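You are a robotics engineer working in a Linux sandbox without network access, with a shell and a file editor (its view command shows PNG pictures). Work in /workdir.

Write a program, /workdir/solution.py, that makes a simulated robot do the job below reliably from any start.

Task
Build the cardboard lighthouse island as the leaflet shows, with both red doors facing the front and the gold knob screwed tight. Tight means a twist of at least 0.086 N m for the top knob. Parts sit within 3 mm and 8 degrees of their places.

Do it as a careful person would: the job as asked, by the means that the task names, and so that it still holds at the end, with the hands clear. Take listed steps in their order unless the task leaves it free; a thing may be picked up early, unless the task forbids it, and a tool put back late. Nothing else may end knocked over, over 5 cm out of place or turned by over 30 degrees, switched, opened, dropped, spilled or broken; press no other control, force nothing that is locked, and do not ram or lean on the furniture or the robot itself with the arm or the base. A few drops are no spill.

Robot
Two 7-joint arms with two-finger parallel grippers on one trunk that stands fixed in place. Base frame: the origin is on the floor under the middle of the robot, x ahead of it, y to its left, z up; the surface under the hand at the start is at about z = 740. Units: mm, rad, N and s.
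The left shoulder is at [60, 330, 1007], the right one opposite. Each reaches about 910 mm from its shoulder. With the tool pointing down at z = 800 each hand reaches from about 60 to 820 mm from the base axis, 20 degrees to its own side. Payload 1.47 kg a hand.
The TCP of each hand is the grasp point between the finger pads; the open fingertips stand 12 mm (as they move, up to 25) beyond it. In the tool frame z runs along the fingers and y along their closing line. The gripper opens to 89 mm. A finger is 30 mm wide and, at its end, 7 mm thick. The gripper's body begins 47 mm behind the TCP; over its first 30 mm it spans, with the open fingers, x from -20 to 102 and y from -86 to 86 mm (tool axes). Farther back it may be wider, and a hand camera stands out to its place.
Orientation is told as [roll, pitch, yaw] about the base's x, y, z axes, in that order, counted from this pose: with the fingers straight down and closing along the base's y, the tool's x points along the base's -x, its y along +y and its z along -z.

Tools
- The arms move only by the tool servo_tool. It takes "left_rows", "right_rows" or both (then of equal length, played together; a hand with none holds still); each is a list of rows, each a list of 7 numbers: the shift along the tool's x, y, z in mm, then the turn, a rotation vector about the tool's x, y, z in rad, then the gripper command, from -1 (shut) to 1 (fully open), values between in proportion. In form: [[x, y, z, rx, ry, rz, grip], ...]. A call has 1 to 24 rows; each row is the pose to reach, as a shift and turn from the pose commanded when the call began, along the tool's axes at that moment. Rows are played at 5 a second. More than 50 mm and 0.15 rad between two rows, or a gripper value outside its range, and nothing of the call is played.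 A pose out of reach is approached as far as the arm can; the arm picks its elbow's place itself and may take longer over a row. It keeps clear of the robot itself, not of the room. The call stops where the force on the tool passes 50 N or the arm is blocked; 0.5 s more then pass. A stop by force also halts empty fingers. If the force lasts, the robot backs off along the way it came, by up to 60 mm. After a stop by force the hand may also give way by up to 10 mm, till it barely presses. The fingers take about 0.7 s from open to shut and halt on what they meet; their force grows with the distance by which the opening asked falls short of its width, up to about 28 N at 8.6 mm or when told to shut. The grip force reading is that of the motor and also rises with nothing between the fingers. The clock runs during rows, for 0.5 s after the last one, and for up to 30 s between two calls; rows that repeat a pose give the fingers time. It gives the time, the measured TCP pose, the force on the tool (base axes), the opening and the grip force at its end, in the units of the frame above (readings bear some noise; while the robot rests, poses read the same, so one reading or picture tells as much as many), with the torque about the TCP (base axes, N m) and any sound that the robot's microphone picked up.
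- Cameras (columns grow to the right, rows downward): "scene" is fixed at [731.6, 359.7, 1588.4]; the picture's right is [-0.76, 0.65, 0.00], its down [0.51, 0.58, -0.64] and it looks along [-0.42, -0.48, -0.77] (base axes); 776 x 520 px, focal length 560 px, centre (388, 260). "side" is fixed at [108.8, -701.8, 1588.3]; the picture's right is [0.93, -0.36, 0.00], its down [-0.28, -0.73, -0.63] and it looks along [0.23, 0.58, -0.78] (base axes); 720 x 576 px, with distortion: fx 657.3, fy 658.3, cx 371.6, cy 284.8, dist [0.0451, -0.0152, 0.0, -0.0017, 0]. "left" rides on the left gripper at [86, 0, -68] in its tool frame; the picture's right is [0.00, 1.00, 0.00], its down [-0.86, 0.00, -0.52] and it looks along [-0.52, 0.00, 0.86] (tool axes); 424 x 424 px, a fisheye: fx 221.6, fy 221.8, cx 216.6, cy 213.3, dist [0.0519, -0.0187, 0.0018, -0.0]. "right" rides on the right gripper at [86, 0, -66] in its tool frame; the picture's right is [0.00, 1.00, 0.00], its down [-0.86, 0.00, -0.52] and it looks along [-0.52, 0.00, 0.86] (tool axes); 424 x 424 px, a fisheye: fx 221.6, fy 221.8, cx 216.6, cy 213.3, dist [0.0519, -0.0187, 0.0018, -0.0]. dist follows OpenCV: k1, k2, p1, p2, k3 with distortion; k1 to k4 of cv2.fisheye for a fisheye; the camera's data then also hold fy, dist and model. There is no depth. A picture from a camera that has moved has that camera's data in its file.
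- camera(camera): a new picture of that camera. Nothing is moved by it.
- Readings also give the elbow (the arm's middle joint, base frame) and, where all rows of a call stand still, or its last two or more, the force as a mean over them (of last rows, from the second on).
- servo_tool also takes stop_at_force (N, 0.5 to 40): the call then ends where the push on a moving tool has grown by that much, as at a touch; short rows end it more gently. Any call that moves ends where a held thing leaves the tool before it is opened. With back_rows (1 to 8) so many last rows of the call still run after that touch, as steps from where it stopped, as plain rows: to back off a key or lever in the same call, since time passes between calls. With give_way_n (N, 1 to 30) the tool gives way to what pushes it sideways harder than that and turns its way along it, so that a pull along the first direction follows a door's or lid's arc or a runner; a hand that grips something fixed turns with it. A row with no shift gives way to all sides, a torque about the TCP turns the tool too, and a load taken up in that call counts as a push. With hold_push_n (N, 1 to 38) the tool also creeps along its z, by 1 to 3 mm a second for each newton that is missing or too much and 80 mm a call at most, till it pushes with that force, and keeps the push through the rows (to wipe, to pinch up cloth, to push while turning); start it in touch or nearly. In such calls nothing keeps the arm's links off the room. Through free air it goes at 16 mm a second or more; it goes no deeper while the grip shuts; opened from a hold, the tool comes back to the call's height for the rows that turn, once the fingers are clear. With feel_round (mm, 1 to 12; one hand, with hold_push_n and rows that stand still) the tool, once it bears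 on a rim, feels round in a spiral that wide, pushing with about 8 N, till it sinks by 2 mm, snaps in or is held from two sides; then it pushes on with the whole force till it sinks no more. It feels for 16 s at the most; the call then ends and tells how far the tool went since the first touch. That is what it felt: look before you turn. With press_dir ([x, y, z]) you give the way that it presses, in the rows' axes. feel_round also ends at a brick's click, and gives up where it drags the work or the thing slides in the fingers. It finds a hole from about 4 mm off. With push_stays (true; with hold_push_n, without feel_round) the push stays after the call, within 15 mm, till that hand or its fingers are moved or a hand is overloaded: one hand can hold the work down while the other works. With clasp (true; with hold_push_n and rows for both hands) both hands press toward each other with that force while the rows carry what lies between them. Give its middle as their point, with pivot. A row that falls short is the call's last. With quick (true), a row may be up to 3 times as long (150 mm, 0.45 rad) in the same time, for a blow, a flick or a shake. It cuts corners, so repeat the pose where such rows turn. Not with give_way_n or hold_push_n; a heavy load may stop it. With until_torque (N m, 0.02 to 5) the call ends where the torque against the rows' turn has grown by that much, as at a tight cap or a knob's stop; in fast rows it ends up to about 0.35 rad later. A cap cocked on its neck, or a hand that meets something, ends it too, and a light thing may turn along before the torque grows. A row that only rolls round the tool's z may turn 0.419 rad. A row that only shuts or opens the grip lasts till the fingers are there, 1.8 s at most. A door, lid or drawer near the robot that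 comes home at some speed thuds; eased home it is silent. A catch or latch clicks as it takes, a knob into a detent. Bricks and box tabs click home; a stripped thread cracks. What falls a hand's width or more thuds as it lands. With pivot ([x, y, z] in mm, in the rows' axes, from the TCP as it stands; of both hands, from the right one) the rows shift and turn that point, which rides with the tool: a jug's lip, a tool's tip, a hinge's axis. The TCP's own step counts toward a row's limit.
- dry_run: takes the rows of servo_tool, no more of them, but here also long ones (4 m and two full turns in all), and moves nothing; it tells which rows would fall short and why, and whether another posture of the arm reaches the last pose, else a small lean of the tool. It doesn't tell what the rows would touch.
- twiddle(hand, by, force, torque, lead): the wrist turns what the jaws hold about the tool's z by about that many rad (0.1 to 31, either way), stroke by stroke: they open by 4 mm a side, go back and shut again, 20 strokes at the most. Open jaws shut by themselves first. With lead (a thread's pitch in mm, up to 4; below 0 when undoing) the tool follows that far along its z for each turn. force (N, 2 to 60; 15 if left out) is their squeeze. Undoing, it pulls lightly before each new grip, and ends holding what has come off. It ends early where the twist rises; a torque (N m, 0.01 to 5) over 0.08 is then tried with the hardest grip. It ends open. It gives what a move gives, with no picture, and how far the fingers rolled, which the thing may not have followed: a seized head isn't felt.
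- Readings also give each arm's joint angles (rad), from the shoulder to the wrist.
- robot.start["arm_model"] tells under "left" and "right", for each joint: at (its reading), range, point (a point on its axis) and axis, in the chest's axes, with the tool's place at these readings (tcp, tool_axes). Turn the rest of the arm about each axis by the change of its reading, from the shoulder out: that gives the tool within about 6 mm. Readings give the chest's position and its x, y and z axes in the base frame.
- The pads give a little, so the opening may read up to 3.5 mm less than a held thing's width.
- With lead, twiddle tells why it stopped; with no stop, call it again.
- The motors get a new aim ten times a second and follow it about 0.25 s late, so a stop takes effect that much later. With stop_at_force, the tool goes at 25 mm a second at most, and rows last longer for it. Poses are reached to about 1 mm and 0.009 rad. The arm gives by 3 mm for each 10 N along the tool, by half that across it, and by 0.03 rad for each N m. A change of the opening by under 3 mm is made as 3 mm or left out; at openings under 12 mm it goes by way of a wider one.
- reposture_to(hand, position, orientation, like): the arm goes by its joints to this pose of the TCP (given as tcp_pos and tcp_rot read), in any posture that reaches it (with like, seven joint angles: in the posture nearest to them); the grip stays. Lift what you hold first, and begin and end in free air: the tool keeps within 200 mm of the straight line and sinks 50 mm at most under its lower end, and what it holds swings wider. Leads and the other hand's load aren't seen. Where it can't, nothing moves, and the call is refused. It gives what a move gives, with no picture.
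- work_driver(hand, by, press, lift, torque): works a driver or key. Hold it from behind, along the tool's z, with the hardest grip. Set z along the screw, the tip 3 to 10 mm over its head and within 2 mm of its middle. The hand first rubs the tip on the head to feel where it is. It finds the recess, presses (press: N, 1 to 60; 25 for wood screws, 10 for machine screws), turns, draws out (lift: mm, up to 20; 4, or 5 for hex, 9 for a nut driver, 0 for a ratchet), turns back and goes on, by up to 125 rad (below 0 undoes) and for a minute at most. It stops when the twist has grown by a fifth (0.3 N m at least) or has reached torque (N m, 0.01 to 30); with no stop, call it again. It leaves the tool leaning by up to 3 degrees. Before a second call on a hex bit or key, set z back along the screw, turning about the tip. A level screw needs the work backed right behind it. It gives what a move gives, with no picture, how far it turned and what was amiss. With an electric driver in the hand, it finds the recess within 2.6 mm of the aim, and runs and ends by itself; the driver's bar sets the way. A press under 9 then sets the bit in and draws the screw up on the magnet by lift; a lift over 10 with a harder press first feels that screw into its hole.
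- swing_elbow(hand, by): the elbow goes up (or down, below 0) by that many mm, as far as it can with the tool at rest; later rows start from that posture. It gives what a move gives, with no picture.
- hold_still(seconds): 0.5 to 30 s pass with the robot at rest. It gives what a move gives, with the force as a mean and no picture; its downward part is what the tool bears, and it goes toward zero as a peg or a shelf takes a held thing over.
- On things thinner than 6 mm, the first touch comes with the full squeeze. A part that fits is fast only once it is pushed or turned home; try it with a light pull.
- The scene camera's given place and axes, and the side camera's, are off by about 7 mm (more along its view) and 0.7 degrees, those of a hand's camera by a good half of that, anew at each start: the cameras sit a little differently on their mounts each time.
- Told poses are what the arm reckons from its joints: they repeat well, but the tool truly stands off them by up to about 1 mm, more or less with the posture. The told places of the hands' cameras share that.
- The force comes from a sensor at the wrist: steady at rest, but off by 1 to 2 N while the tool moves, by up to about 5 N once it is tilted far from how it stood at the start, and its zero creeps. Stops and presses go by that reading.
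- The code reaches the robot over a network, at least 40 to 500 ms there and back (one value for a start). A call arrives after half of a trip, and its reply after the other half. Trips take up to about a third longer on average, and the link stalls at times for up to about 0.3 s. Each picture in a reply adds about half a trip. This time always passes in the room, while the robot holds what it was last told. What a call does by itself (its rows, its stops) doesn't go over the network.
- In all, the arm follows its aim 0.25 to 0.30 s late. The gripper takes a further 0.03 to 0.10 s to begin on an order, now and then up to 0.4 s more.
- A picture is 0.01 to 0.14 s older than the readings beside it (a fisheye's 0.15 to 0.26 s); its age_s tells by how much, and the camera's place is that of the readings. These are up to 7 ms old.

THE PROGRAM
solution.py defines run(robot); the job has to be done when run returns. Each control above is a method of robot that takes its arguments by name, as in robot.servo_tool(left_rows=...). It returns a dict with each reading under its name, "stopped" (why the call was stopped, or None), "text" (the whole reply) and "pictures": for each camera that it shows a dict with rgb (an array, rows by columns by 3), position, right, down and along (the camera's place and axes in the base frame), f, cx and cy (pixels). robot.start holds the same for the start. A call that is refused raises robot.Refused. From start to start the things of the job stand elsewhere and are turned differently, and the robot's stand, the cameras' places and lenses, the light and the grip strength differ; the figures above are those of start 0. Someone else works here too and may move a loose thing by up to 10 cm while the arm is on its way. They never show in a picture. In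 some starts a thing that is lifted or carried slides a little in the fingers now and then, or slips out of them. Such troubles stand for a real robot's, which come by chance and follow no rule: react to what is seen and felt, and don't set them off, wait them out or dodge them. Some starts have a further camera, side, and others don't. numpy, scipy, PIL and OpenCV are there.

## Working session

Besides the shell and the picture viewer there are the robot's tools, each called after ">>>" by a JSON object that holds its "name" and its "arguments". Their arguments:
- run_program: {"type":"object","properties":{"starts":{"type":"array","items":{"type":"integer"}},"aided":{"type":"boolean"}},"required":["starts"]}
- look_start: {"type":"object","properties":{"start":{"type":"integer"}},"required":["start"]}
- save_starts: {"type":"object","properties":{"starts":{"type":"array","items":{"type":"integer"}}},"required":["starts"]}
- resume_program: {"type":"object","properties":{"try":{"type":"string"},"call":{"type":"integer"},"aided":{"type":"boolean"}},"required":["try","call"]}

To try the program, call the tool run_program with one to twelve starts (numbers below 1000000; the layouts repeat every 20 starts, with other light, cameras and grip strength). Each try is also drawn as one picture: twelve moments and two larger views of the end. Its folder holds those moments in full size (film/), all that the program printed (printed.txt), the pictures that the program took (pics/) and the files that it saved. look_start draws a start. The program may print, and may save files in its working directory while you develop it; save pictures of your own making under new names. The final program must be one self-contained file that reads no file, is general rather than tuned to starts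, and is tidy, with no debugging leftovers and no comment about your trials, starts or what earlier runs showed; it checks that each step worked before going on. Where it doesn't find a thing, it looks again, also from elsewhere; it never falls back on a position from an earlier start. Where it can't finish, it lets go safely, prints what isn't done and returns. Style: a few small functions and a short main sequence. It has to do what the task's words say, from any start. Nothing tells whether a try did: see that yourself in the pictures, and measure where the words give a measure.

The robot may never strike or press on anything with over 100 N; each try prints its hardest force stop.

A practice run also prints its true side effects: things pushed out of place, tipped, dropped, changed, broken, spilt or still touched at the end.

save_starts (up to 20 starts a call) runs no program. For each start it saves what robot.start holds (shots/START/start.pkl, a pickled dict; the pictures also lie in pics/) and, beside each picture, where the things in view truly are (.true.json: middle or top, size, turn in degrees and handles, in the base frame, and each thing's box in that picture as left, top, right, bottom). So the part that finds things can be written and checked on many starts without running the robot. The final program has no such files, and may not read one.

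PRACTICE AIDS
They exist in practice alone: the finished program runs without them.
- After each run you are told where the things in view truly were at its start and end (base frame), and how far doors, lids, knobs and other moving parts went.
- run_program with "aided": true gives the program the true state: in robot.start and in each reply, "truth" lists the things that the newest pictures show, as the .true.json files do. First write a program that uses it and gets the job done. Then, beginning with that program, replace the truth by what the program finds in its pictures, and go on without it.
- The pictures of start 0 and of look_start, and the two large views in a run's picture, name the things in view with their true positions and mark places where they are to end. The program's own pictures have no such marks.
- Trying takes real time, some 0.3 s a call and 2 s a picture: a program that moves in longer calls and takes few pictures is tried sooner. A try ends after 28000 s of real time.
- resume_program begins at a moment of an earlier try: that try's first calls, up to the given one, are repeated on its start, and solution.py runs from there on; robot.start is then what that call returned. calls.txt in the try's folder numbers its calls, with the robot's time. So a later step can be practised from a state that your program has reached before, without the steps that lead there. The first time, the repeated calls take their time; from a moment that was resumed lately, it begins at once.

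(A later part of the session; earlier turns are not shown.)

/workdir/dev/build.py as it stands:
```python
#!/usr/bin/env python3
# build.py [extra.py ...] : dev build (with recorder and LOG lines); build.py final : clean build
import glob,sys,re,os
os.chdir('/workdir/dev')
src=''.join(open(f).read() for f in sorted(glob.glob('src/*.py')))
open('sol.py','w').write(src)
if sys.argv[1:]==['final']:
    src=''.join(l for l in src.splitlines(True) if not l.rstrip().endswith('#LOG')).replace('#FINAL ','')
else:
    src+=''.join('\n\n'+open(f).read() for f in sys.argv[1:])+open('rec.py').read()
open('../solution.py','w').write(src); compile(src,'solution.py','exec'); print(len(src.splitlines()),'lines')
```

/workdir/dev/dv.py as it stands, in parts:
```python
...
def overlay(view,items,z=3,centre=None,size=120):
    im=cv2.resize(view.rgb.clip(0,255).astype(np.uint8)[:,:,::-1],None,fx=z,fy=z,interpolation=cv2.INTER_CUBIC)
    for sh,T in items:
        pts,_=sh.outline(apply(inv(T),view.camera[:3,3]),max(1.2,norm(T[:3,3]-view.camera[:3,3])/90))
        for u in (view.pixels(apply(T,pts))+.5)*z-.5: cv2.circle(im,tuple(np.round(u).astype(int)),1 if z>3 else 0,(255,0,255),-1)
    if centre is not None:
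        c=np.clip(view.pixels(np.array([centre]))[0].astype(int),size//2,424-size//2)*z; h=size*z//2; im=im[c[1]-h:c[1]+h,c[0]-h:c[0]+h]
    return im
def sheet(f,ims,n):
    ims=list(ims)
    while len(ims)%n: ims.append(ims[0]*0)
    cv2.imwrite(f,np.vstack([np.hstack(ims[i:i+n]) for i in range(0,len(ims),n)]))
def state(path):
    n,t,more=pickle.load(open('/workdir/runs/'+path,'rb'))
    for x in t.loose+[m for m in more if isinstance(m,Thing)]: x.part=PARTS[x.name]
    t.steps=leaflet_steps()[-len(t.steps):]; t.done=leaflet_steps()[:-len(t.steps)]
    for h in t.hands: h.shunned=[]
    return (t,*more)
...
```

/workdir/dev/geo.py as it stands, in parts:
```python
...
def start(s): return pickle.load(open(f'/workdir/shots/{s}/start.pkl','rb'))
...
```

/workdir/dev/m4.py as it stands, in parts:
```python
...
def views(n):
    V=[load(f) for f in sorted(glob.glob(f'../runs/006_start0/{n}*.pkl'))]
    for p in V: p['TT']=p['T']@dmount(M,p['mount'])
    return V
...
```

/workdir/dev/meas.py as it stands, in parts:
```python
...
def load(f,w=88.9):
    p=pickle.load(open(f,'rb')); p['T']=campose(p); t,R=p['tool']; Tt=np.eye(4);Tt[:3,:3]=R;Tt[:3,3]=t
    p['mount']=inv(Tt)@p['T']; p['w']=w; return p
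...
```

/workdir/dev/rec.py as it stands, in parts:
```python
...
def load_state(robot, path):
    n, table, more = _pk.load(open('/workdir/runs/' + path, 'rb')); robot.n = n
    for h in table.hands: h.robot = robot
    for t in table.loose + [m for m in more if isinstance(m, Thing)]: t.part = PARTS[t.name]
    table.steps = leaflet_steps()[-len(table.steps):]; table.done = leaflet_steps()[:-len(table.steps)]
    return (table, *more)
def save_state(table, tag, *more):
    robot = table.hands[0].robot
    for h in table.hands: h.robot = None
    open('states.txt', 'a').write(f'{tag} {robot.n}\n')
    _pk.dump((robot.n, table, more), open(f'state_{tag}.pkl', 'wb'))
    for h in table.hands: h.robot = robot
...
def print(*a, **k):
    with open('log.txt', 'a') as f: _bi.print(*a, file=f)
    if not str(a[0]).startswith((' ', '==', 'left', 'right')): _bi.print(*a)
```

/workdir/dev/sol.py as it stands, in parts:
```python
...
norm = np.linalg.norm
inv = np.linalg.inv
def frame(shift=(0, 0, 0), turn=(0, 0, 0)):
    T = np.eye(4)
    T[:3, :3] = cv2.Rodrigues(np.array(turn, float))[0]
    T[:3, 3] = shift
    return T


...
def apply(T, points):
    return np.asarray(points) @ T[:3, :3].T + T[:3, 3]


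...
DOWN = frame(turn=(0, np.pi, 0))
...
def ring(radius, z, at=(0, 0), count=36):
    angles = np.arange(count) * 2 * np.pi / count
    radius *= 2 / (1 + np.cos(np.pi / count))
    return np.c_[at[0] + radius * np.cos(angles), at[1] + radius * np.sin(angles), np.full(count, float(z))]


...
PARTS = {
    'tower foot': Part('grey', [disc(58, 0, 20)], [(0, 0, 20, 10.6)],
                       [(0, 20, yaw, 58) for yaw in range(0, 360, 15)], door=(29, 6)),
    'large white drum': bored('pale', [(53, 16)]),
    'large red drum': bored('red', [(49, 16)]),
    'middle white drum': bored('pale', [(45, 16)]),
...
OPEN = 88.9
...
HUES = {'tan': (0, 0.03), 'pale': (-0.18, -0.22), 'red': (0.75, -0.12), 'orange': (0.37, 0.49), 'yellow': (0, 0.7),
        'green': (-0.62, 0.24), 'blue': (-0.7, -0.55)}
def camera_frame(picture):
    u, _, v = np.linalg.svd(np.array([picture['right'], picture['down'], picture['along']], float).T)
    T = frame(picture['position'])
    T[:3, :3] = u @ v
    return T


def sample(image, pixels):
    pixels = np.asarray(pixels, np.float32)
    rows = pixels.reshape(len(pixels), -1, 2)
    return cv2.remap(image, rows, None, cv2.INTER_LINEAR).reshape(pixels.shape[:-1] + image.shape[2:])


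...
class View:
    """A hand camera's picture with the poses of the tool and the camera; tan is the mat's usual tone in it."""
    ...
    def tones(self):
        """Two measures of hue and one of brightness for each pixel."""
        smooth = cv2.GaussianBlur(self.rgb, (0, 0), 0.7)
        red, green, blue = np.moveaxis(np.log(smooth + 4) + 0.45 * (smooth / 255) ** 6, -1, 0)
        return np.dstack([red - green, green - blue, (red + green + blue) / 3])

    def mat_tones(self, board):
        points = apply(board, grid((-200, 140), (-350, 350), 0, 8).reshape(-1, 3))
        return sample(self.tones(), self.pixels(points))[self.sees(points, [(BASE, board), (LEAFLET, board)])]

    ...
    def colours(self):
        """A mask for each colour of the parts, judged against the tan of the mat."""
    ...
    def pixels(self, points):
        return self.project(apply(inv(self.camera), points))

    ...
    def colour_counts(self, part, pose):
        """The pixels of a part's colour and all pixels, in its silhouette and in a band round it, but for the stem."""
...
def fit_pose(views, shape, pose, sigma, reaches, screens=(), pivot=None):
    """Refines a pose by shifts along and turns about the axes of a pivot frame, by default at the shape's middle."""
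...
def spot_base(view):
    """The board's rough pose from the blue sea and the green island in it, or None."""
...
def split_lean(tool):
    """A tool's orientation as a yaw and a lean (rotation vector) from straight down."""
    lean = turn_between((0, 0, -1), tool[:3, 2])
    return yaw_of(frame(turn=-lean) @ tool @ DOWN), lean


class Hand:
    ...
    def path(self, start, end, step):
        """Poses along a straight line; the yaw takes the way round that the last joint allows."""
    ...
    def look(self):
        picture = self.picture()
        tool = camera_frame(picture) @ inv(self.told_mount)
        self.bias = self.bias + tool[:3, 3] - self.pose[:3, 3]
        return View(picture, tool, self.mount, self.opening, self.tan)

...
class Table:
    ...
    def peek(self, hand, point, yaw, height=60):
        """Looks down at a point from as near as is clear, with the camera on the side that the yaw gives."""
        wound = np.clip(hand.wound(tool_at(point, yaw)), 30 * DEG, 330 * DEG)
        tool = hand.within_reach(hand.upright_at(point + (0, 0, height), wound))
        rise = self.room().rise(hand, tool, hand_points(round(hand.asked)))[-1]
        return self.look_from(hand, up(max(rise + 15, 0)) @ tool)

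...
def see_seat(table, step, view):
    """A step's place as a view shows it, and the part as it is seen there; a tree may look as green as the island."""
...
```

```bash
cd /workdir/dev; cat src/50_hand.py; cat e4.py | head -40; cat replay.py | head -40
```

```text
# ---------------------------------------------------------------- moving a hand

ARM_LENGTH, WRIST_BACK, WRIST_OFFSET, GAP = 632, 247, 76, 10
WRIST = np.vstack([ring(r, -np.sqrt(50 ** 2 - r ** 2), count=count) for r, count in ((10, 5), (30, 10), (46, 16))])


class Trouble(Exception):
    """A step that went wrong and may be tried again."""


class Moved(Trouble):
    """A part has to be looked for round a point."""

    def __init__(self, message, point):
        super().__init__(message)
        self.point = point


class Misheld(Trouble):
    """The load has to be put down and taken anew."""


class BaseMoved(Trouble):
    """The base has to be found anew."""


def tool_at(position, yaw):
    return frame(position, (0, 0, yaw)) @ DOWN


def split_lean(tool):
    """A tool's orientation as a yaw and a lean (rotation vector) from straight down."""
    lean = turn_between((0, 0, -1), tool[:3, 2])
    return yaw_of(frame(turn=-lean) @ tool @ DOWN), lean


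class Hand:
    def __init__(self, robot, name):
        self.robot, self.name, self.side = robot, name, 1 if name == 'left' else -1
        self.shoulder = np.array([60, 330 * self.side, 1007])
        self.reply, self.bias, self.asked, self.tan = robot.start, np.zeros(3), OPEN, None
        self.load, self.width, self.goal, self.shunned = None, 0, None, []
        self.rest = self.upright_at((280, 430 * self.side, 1090), np.pi)
        self.told_mount = self.mount = inv(self.pose) @ camera_frame(robot.start['pictures'][name])

    @property
    def opening(self):
        return self.reply[self.name + '_grip_width']

    @property
    def joints(self):
        return np.array(self.reply[self.name + '_joint angles'])

    @property
    def twisted(self):
        """Whether the upper arm has rolled away from the elbow-up posture, in which the arm is steadiest."""
        return abs(self.joints[2]) > 0.8

    @property
    def points(self):
        """Points all over the hand and its load, in the tool's frame."""
        points = hand_points(round(self.opening), round(max(self.asked, self.opening)))
        return np.vstack([points, apply(self.load.pose, self.load.part.points)]) if self.load else points

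    @property
    def pose(self):
        T = frame(self.reply[self.name + '_tcp_pos'] + self.bias)
        T[:3, :3] = Rotation.from_euler('xyz', self.reply[self.name + '_tcp_rot']).as_matrix()
        return T @ DOWN

    def bearing(self, position):
        return np.arctan2(position[1] - self.shoulder[1], position[0] - self.shoulder[0])

    def wound(self, tool):
        """How far the last joint is wound from its one end (0) toward the other (two pi)."""
        return self.side * (split_lean(tool)[0] - self.bearing(tool[:3, 3])) % (2 * np.pi)

    def yaw_for(self, position, wound):
        return self.bearing(position) + self.side * wound

    def upright_at(self, position, wound):
        return tool_at(position, self.yaw_for(position, wound))

    def overreach(self, tool):
        """By how much the arm would have to be longer to take this pose easily."""
        x, y, z = apply(inv(tool), self.shoulder)
        return np.hypot(np.hypot(x, y) - WRIST_OFFSET, z + WRIST_BACK) - ARM_LENGTH

    def wrist_points(self, tool):
        """Points on the underside of the wrist and the forearm's end."""
        wrist = apply(tool, (*WRIST_OFFSET * unit(apply(inv(tool), self.shoulder)[:2]), -WRIST_BACK))
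        back = unit(self.shoulder - wrist)
        middles = wrist + grid((0, 61), (-60, 61), 0, 60).reshape(-1, 3) @ [back, np.cross(back, (0, 0, 1)), back]
        return (middles[:, None] + WRIST).reshape(-1, 3)

    def within_reach(self, tool):
        """The pose, shifted toward the shoulder as far as needed."""
        while self.overreach(tool) > 0:
            tool = frame(5 * unit((self.shoulder - tool[:3, 3]) * (1, 1, 0))) @ tool
        return tool

    def path(self, start, end, step):
        """Poses along a straight line; the yaw takes the way round that the last joint allows."""
        (yaw0, lean0), lean1 = split_lean(start), split_lean(end)[1]
        turn = self.yaw_for(end[:3, 3], self.wound(end)) - self.yaw_for(start[:3, 3], self.wound(start))
        shift = end[:3, 3] - start[:3, 3]
        if norm(shift) < 150 and abs(wrap(turn)) < 0.1:
            turn = wrap(turn)
        count = int(max(norm(shift) / step, (abs(turn) + norm(lean1 - lean0)) / 0.14)) + 1
        return [frame(start[:3, 3] + f * shift, lean0 + f * (lean1 - lean0)) @ spin(yaw0 + f * turn) @ DOWN
                for f in np.arange(1, count + 1) / count]

    def order(self, control, **arguments):
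        try:
            self.reply = getattr(self.robot, control)(**arguments)
        except self.robot.Refused as refusal:
            raise Trouble(f'{control} was refused ({refusal})')

    def is_at(self, tool):
        miss = inv(tool) @ self.pose
        return norm(miss[:3, 3]) < 4 and norm(turn_of(miss)) < 0.04

    def play(self, poses, **options):
        """Goes through the poses; tells whether it got to the last."""
        start, grip = self.pose, float(np.clip(2 * self.asked / OPEN - 1, -1, 1))
        for i in range(0, len(poses), 22):
            steps = [inv(start) @ pose for pose in poses[i:i + 22]]
            rows = [[*map(float, T[:3, 3]), *map(float, turn_of(T)), grip] for T in steps]
            self.order('servo_tool', **{self.name + '_rows': rows}, **options)
            start = start @ steps[-1]
            if self.reply['stopped'] or i + 22 < len(poses) and not self.is_at(start):
                return False
        return self.is_at(start)

    def go(self, *waypoints, step=45, **options):
        poses = [self.pose]
        for waypoint in waypoints:
            poses += self.path(poses[-1], waypoint, step)
        return self.play(poses[1:] + poses[-1:], **options)

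    def arrive(self, tool):
        """Makes sure that the last move has ended at a pose."""
        if not self.reply['stopped'] and not self.is_at(tool) and norm((self.pose - tool)[:3, 3]) < 12:
            self.go(tool)
        if self.load:
            self.check_load()
        if not self.is_at(tool):
            raise Trouble(f"the {self.name} hand didn't arrive ({self.reply['stopped'] or 'out of reach'})")

    def move(self, *waypoints, step=45):
        self.go(*waypoints, step=step)
        self.arrive(waypoints[-1])

    def rise(self, height):
        self.move(self.within_reach(up(height) @ self.pose), step=20)

    def unwind(self):
        """Rises and rolls back if the last joint is at its end, where the arm can hardly move."""
        if abs(self.joints[6]) > 2.9:
            roll = 0.1 * self.side * np.sign(self.joints[6])
            self.play([up(8 * i) @ self.pose @ spin(roll * i) for i in range(1, 7)], stop_at_force=4)

    def press_down(self, force):
        self.play([self.pose] * 6, hold_push_n=force, press_dir=(-self.pose[2, :3]).tolist())

    def weigh(self):
        self.order('hold_still', seconds=2)
        return -self.reply[self.name + '_ft_force'][2]

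    def reposture(self, tool):
        """Goes to a pose by the joints, into the elbow-up posture. The way there has to be free all round."""
        angles = Rotation.from_matrix((tool @ DOWN)[:3, :3]).as_euler('xyz')
        like = [0.15 - self.side * self.bearing(tool[:3, 3]), 0, 0, 1.7, 0, 1.3, self.wound(tool) - np.pi]
        try:
            self.order('reposture_to', hand=self.name, position=tool[:3, 3].tolist(), orientation=angles.tolist(),
                       like=like)
        except Trouble:
            print('      refused', self.pose[:3, 3], tool[:3, 3], self.joints)  #LOG
            self.move(tool)

    def chain(self, joints):
        """How the tool stands at these joint angles, compared with the arm's model."""
        model, T = self.robot.start['arm_model'][self.name], frame(self.robot.start['chest position'])
        for at, point, axis, angle in zip(model['at'], model['point'], model['axis'], joints):
            T = T @ frame(point, np.multiply(axis, angle - at)) @ frame(np.negative(point))
        return T

    def picture(self):
        return self.robot.camera(camera=self.name)['pictures'][self.name]

    def look(self):
        picture = self.picture()
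        tool = camera_frame(picture) @ inv(self.told_mount)
        self.bias = self.bias + tool[:3, 3] - self.pose[:3, 3]
        return View(picture, tool, self.mount, self.opening, self.tan)

    def calibrate(self, tools, travel):
        """Travels to each pose and looks, first four times at the base; returns the board's pose and the views."""
        def error_of(view, errors):
            return self.chain(joints[views.index(view)] + errors) @ inv(self.chain(joints[views.index(view)]))

        pictures, mounts, joints = [], [], []
        for tool in tools:
            travel(self, tool)
            pictures.append(self.picture())
            mounts.append(inv(self.pose) @ camera_frame(pictures[-1]))
            joints.append(self.joints)
        told = mounts[0] @ frame(turn=np.mean([turn_of(inv(mounts[0]) @ T) for T in mounts], 0))
        told[:3, 3] = np.mean([T[:3, 3] for T in mounts], 0)
        views = [View(picture, camera_frame(picture) @ inv(told), told, OPEN) for picture in pictures]
        found = calibrate_views(views, told, error_of)
        if found is None:
            raise Trouble(f"the {self.name} camera doesn't see the base well")
        self.told_mount, (self.mount, board) = told, found
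        self.tan = np.median(np.vstack([view.mat_tones(board) for view in views]), 0)
        for view in views:
            view.tan = self.tan
        return board, views

    def viewpoints(self, board, round_number=0):
        """Four poses that look at the base and four that look over this hand's side of the table."""
        middle, tools = apply(board, (-25, 20 * self.side, 0)), []
        for wound, pitch in np.array([(45, 22), (135, -14), (225, 22), (315, -14)]) * DEG:
            tool = self.upright_at(middle, wound) @ frame(turn=(0, -pitch, 0))
            back = 265 / -tool[2, 2]
            tools.append(tool @ frame((back * 0.15 - 65, 0, -back)))
        for x, y, wound in (-110, 190, 270), (-40, 330, 200), (90, 300, 120), (40, 280, 40):
            place = apply(board, (x, (y + 60 * (round_number % 2)) * self.side, 265))
            tools.append(self.upright_at(place, (30 + (wound - 30 + 75 * round_number) % 300) * DEG))
        return [self.within_reach(tool) for tool in tools]

    def set_fingers(self, opening):
        self.asked = float(np.clip(opening, 0, OPEN))
        self.play([self.pose] * 2)

    def close_on(self, width):
        """Squeezes a thing of that width gently, as card needs; tells whether it is between the fingers."""
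        self.set_fingers(width - 4.5)
        print('      grip', width, round(self.opening, 1), self.reply[self.name + '_gripper_force'], self.reply[self.name + '_ft_force'])  #LOG
        self.width = width
        return self.holds and self.opening < width + 2

    @property
    def holds(self):
        return self.opening > self.asked + 1.7

    def check_load(self):
        if not self.holds:
            name, self.load = self.load.name, None
            raise Moved(f'the {name} slipped out', self.pose[:3, 3])

    def let_go(self):
        self.set_fingers(self.width + GAP)
        self.load = None
from ed import *
sub('20_kit.py', '''        self.plain, self.flip = len(solids) == 1 and not stem, up(self.height) @ DOWN
''', '''        self.plain, self.flip = len(solids) == 1 and not stem, up(self.height) @ DOWN

    def sides(self):
        """The outward normals of the different sides, but for the underside, on which the part can lie."""
        hull, centre = Solid(self.corners), self.points.mean(0)
        feet = centre - hull.planes[:, :3] * (hull.planes @ np.append(centre, 1))[:, None]
        sides = hull.planes[(hull.depth(feet) > -0.1) & (hull.planes[:, 2] > -0.99), :3]
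        azimuths = np.arctan2(sides[:, 1], sides[:, 0]) / DEG % (360 / self.turns)
        return sides[np.unique(np.c_[sides[:, 2] * 5, azimuths / 30].round(), axis=0, return_index=True)[1]]
''')
sub('10_geo.py', '''def grid(''', '''def turn_between(a, b):
    """The shortest turn, as a rotation vector, from one direction to another."""
    axis = np.cross(a, b)
    return unit(axis + (1e-9, 0, 0)) * np.arctan2(norm(axis), np.dot(a, b))


def grid(''')
sub('50_hand.py', '''    axis = np.cross((0, 0, -1), tool[:3, 2])
    lean = unit(axis) * np.arctan2(norm(axis), -tool[2, 2])
''', '''    lean = turn_between((0, 0, -1), tool[:3, 2])
''')
sub('30_view.py', '''        masks['pale'] &= tone''', '''        masks['cream'] |= masks['pale'] & (tone[..., 2] > -1)
        masks['pale'] &= tone''')
sub('40_find.py', '''    def covers(self''', '''    @property
    def lies(self):
        """Whether the thing lies squarely on one of its sides."""
        return (self.part.sides @ self.pose[2, :3]).min() < 1e-9 - 1

    def covers(self''')
sub('40_find.py', '''def fallen_guesses(name, floor, spot):
    """The ways in which a part may lean, lie or stand on its head at a spot."""
''', '''def lying_guesses(name, floor, spot):
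    """The ways in which a part may lie or stand on its head on level ground at a spot."""
    for side, yaw in itertools.product(PARTS[name].sides, range(0, 360, 20)):
        yield resting(name, floor, spot, spin(yaw * DEG) @ frame(turn=turn_between(side, (0, 0, -1)))), (0, 0)


# replays recorded steps offline and dumps what see_load was given: replay.py RUN steps_left...
import sys,os,pickle,types,numpy as np,cv2
cv2.setNumThreads(1)
run=sys.argv[1]; os.makedirs('/tmp/held',exist_ok=True); os.makedirs('/tmp/rp',exist_ok=True); os.chdir('/tmp/rp')
G={'__name__':'prog'}; exec(compile(open(f'/workdir/runs/{run}/solution.py').read(),'prog','exec'),G)
G['print']=lambda *a,**k:None
R=[]; f=open(f'/workdir/runs/{run}/rec.pkl','rb')
while True:
    try: R.append(pickle.load(f))
    except EOFError: break
R=[r for r in R if not isinstance(r[2],str)]
class Off(Exception): pass
class Fake:
    start=R[0][2]; n=0
    class Refused(Exception): pass
    def __getattr__(s,k):
        def call(**kw):
            s.n+=1
            if s.n>=len(R) or R[s.n][0]!=k: raise Off(f'{s.n} {k}')
            return R[s.n][2]
        return call
old=G['see_load']; out=[]
def spy(hand):
    before=hand.load.pose.copy(); name=hand.load.name; n=robot.n+1; d=dict(run=run,n=n,name=name,before=before,mount=hand.mount.copy(),opening=hand.opening,tan=hand.tan,pic=R[n][2]['pictures'][hand.name],pressed='hold_push_n' in R[n-1][1],caller=sys._getframe(1).f_code.co_name,step=k)
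    d['tool']=G['camera_frame'](d['pic'])@np.linalg.inv(hand.told_mount); out.append(d)
    v=old(hand); d['after']=hand.load.pose.copy()
    if sum(e['step']==k for e in out)>2: raise Off('enough')
    return v
G['see_load']=spy
for k in map(int,sys.argv[2:]):
    robot=Fake()
    try:
        t,=G['load_state'](robot,f'{run}/state_{k}.pkl'); G['build'](t,t.steps[0])
    except Exception as e: print(run,k,repr(e)[:80])
pickle.dump(out,open(f'/tmp/held/{run}.pkl','wb')); print(run,len(out),flush=True)
```

```bash
cd /workdir/dev; cat > x44.py <<'E'
def run(robot):
    table, = load_state(robot, '043_start244/state_19.pkl')
    for h in table.hands: h.reply = robot.start; h.asked = h.opening
    step = table.steps[0]; hand = table.hands[0]
    table.loose = [t for t in table.loose if t.name != step.name]
    yaw = split_lean(hand.pose)[0]; views = []
    for y in [None, 0, yaw + np.pi / 2, yaw - np.pi / 2]:
        top = apply(table.board @ step.place, (0, 0, PARTS[step.name].height))
        v = hand.look() if y is None else table.peek(hand, top, y)
        seat, seen = see_seat(table, step, v)
        v.__dict__.pop('contrast', None); v.__dict__.pop('colours', None)
        views.append((v, seat, seen.pose))
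    save_state(table, 'x', views)
E
python3 build.py x44.py
```

```text
1968 lines
```

>>> {"name": "resume_program", "arguments": {"try": "043_start244", "call": 100}}

```text
start 244: the program ran to its end; ended at 284 s after 9 calls; force stops 0; side effects: none; picture: runs/044_start244/film.png
truly, at the start (base frame, mm): tower foot middle [467.0, 208.0, 759.0], turned 162.0 degrees; large white drum middle [512.0, 314.0, 757.0], turned 74.0 degrees; large red drum middle [353.0, -166.0, 757.0], turned -58.0 degrees; middle white drum middle [373.0, -68.0, 757.0], turned -85.0 degrees; middle red drum middle [378.0, 154.0, 757.0], turned 120.0 degrees; small white drum middle [662.0, 265.0, 757.0], turned -7.0 degrees; small red drum middle [325.0, -375.0, 753.0], turned 34.0 degrees; gallery disc middle [388.0, 311.0, 755.0], turned -17.0 degrees; lantern drum middle [436.0, -298.0, 759.0], turned 84.0 degrees; tower roof middle [540.0, 185.0, 757.0], turned -90.0 degrees; cottage middle [455.0, -227.0, 761.0], turned 2.0 degrees; cottage roof middle [565.0, -261.0, 757.0], turned 178.0 degrees; chimney pot middle [593.0, 324.0, 757.0], turned -6.0 degrees; chimney pot middle [640.0, -78.0, 757.0], turned 121.0 degrees; fir tree middle [699.0, -246.0, 777.0], turned -168.0 degrees; fir tree middle [717.0, -341.0, 777.0], turned -7.0 degrees
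truly, at the end (base frame, mm): tower foot middle [546.0, 57.0, 791.0], turned -90.0 degrees; large white drum middle [546.0, 57.0, 809.0], turned 20.0 degrees; large red drum middle [353.0, -166.0, 757.0], turned -58.0 degrees; middle white drum middle [373.0, -68.0, 757.0], turned -85.0 degrees; middle red drum middle [378.0, 154.0, 757.0], turned 120.0 degrees; small white drum middle [662.0, 265.0, 757.0], turned -7.0 degrees; small red drum middle [325.0, -375.0, 753.0], turned 34.0 degrees; gallery disc middle [388.0, 311.0, 755.0], turned -17.0 degrees; lantern drum middle [436.0, -298.0, 759.0], turned 84.0 degrees; tower roof middle [540.0, 185.0, 757.0], turned -90.0 degrees; cottage middle [455.0, -227.0, 761.0], turned 2.0 degrees; cottage roof middle [565.0, -261.0, 757.0], turned 178.0 degrees; chimney pot middle [593.0, 324.0, 757.0], turned -6.0 degrees; chimney pot middle [640.0, -78.0, 757.0], turned 121.0 degrees; fir tree middle [699.0, -246.0, 777.0], turned -168.0 degrees; fir tree middle [717.0, -341.0, 777.0], turned -7.0 degrees
```

```bash
cd /workdir/dev; python3 build.py final >/dev/null; cat ../runs/044_start244/log.txt; cat > t62.py <<'E'
from dv import *
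t,views=state('044_start244/state_x.pkl'); part=PARTS['large white drum']; ims=[];ms=[]
for v,seat,pose in views:
    p,sup=fit_pose([v],part,seat,[0.7,0.7,3,.02,.02,.05],(6,4,3,2,1.5),t.screens,seat)
    print(sup.mean(),len(sup),v.colour_counts(part,p))
    ims.append(overlay(v,[(part,p)],3,p[:3,3],140))
    r=v.rgb.copy(); v.rgb=v.rgb*0.5+120*v.colours['pale'][...,None]*np.array([0,1,0]); ms.append(overlay(v,[],3,p[:3,3],140)); v.rgb=r
    px=v.pixels(apply(p,ring(18,16,count=6))); print(sample(v.rgb,px).round(), (sample(v.tones(),px)-v.tan).round(2))
sheet('/tmp/a.png',ims+ms,4)
E
python3 t62.py
```

```text
      board 0.84 n 826 [-0.23 -0.61 -0.55] [-2.51 -2.09 -4.56]
      seated 0.30 [ 0.63 -0.98  3.35] [-0.29  0.27 -0.28]
      board 0.79 n 817 [ 0.65  0.19 -0.19] [-1.96 -0.42  0.54]
      seated 0.20 [-0.62 -0.11  2.51] [-0.47  0.02  0.28]
      board 0.75 n 937 [-0.29 -0.26 -0.68] [-1.91  3.69  0.08]
      seated 0.22 [0.75 0.14 2.43] [-0.15  0.25 -0.23]
      board 0.78 n 751 [-0.03  0.36 -0.17] [-1.05 -2.36  0.25]
      seated 0.00 [-0.24 -0.39  2.24] [-0.21 -0.45  0.77]
0.7559478374771116 150 [1040. 2199.  211.  672.]
[[219. 214. 206.]
 [174. 169. 167.]
 [137. 111.  80.]
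 [227. 222. 216.]
 [224. 217. 205.]
 [219. 211. 203.]] [[-0.1  -0.09  0.77]
 [-0.12 -0.15  0.44]
 [ 0.06  0.15 -0.05]
 [-0.1  -0.11  0.84]
 [-0.08 -0.06  0.79]
 [-0.08 -0.09  0.75]]
0.7725699781896149 170 [1146. 2885.  255.  768.]
[[215. 167. 118.]
 [209. 201. 195.]
 [249. 241. 231.]
 [255. 255. 251.]
 [255. 255. 255.]
 [255. 250. 241.]] [[ 0.22  0.21  0.41]
 [-0.09 -0.11  0.67]
 [-0.05 -0.04  1.06]
 [-0.15 -0.11  1.22]
 [-0.15 -0.16  1.24]
 [-0.09 -0.05  1.16]]
0.8432312701016433 170 [ 942. 2870.  198.  768.]
[[226. 218. 210.]
 [185. 179. 174.]
 [228. 220. 212.]
 [234. 229. 222.]
 [236. 229. 220.]
 [228. 220. 209.]] [[-0.08 -0.08  0.82]
 [-0.11 -0.12  0.49]
 [-0.08 -0.08  0.83]
 [-0.09 -0.1   0.91]
 [-0.08 -0.07  0.91]
 [-0.07 -0.06  0.83]]
0.7682120842152258 171 [ 374. 2854.  250.  762.]
[[201. 193. 181.]
 [186. 180. 175.]
 [207. 198. 188.]
 [220. 212. 203.]
 [222. 214. 204.]
 [208. 199. 187.]] [[-0.08 -0.07  0.6 ]
 [-0.11 -0.13  0.5 ]
 [-0.08 -0.09  0.64]
 [-0.08 -0.09  0.75]
 [-0.08 -0.07  0.77]
 [-0.08 -0.07  0.64]]
```

View /tmp/a.png

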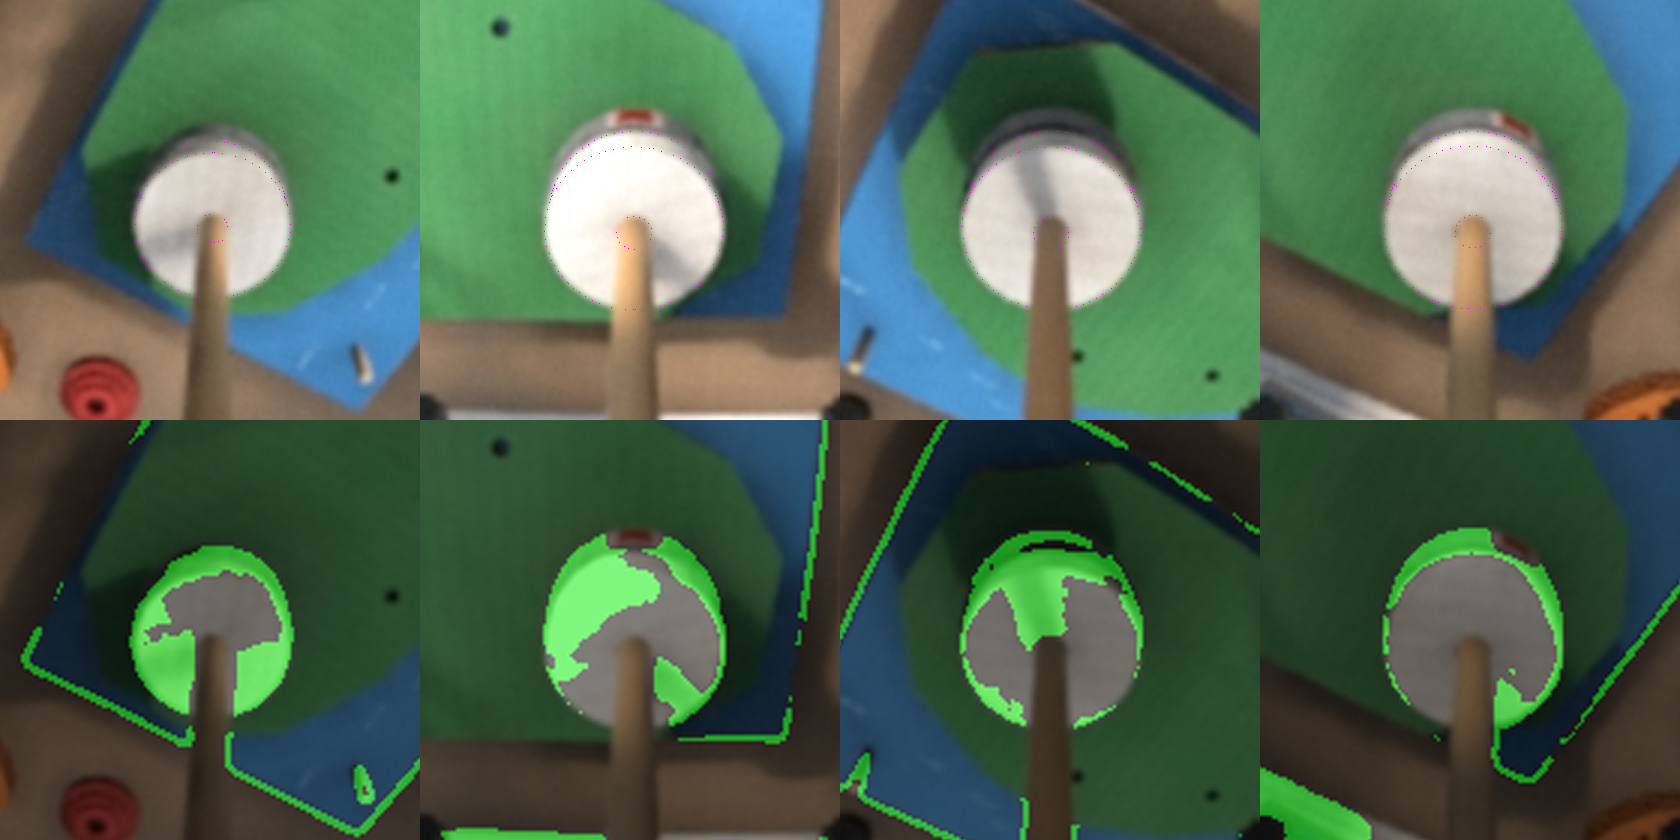

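>>> {"name": "save_starts", "arguments": {"starts": [500,501,502,503,504,505,506,507,508,509,510,511,512,513,514,515,516,517,518,519]}}

```text
shots/500: start.pkl, pics/000_scene.true.json, pics/000_right.true.json, pics/000_left.true.json, pics/000_side.true.json
shots/501: start.pkl, pics/000_scene.true.json, pics/000_right.true.json, pics/000_left.true.json, pics/000_side.true.json
shots/502: start.pkl, pics/000_scene.true.json, pics/000_right.true.json, pics/000_left.true.json, pics/000_side.true.json
shots/503: start.pkl, pics/000_scene.true.json, pics/000_right.true.json, pics/000_left.true.json, pics/000_side.true.json
shots/504: start.pkl, pics/000_scene.true.json, pics/000_right.true.json, pics/000_left.true.json, pics/000_side.true.json
shots/505: start.pkl, pics/000_scene.true.json, pics/000_right.true.json, pics/000_left.true.json, pics/000_side.true.json
shots/506: start.pkl, pics/000_scene.true.json, pics/000_right.true.json, pics/000_left.true.json, pics/000_side.true.json
shots/507: start.pkl, pics/000_scene.true.json, pics/000_right.true.json, pics/000_left.true.json, pics/000_side.true.json
shots/508: start.pkl, pics/000_scene.true.json, pics/000_right.true.json, pics/000_left.true.json, pics/000_side.true.json
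shots/509: start.pkl, pics/000_scene.true.json, pics/000_right.true.json, pics/000_left.true.json, pics/000_side.true.json
shots/510: start.pkl, pics/000_scene.true.json, pics/000_right.true.json, pics/000_left.true.json, pics/000_side.true.json
shots/511: start.pkl, pics/000_scene.true.json, pics/000_right.true.json, pics/000_left.true.json, pics/000_side.true.json
shots/512: start.pkl, pics/000_scene.true.json, pics/000_right.true.json, pics/000_left.true.json, pics/000_side.true.json
shots/513: start.pkl, pics/000_scene.true.json, pics/000_right.true.json, pics/000_left.true.json, pics/000_side.true.json
shots/514: start.pkl, pics/000_scene.true.json, pics/000_right.true.json, pics/000_left.true.json, pics/000_side.true.json
shots/515: start.pkl, pics/000_scene.true.json, pics/000_right.true.json, pics/000_left.true.json, pics/000_side.true.json
shots/516: start.pkl, pics/000_scene.true.json, pics/000_right.true.json, pics/000_left.true.json, pics/000_side.true.json
shots/517: start.pkl, pics/000_scene.true.json, pics/000_right.true.json, pics/000_left.true.json, pics/000_side.true.json
shots/518: start.pkl, pics/000_scene.true.json, pics/000_right.true.json, pics/000_left.true.json, pics/000_side.true.json
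shots/519: start.pkl, pics/000_scene.true.json, pics/000_right.true.json, pics/000_left.true.json, pics/000_side.true.json
```

```bash
cd /workdir/dev; cat > t63.py <<'E'
from dv import *
import os
rows=[]
for s in sorted(map(int,os.listdir('/workdir/shots'))):
    f=f'/workdir/shots/{s}/start.pkl'
    if not os.path.exists(f): continue
    st=pickle.load(open(f,'rb'))
    for n in 'left','right':
        p=st['pictures'][n]; cam=camera_frame(p)
        T=frame(st[n+'_tcp_pos']); T[:3,:3]=Rotation.from_euler('xyz',st[n+'_tcp_rot']).as_matrix(); T=T@DOWN
        v=View(p,T,inv(T)@cam,OPEN); b=spot_base(v)
        if b is None: continue
        m=v.mat_tones(b); v.tan=np.median(m,0)
        tone=v.tones()-v.tan
        near = tone[(norm(tone[..., :2], axis=-1) < 0.07) & (abs(tone[..., 2]) < 0.7)]
        m=m-v.tan-(np.median(near,0) if len(near)>3000 else 0)
        nearest=np.argmin([norm(m[...,:2]-h,axis=-1) for h in HUES.values()],0)
        pale=(nearest==1)&(m[:,2]>-0.55); add=(nearest==0)&(m[:,:2].sum(1)<-0.1)&(m[:,2]>0.5)
        rows.append((add.mean(),pale.mean(),s,n))
rows.sort(reverse=True); print(len(rows))
for r in rows[:15]: print('%.4f %.4f %d %s'%r)
E
python3 t63.py
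```

```text
194
0.0135 0.0541 9 right
0.0070 0.0760 36 right
0.0066 0.0726 21 right
0.0060 0.0740 214 right
0.0054 0.0563 519 right
0.0054 0.0805 39 right
0.0041 0.0691 9 left
0.0039 0.0418 240 right
0.0038 0.0855 21 left
0.0033 0.0620 519 left
0.0027 0.0684 39 left
0.0020 0.0619 8 right
0.0018 0.0762 113 right
0.0018 0.0869 14 right
0.0017 0.0799 47 right
```

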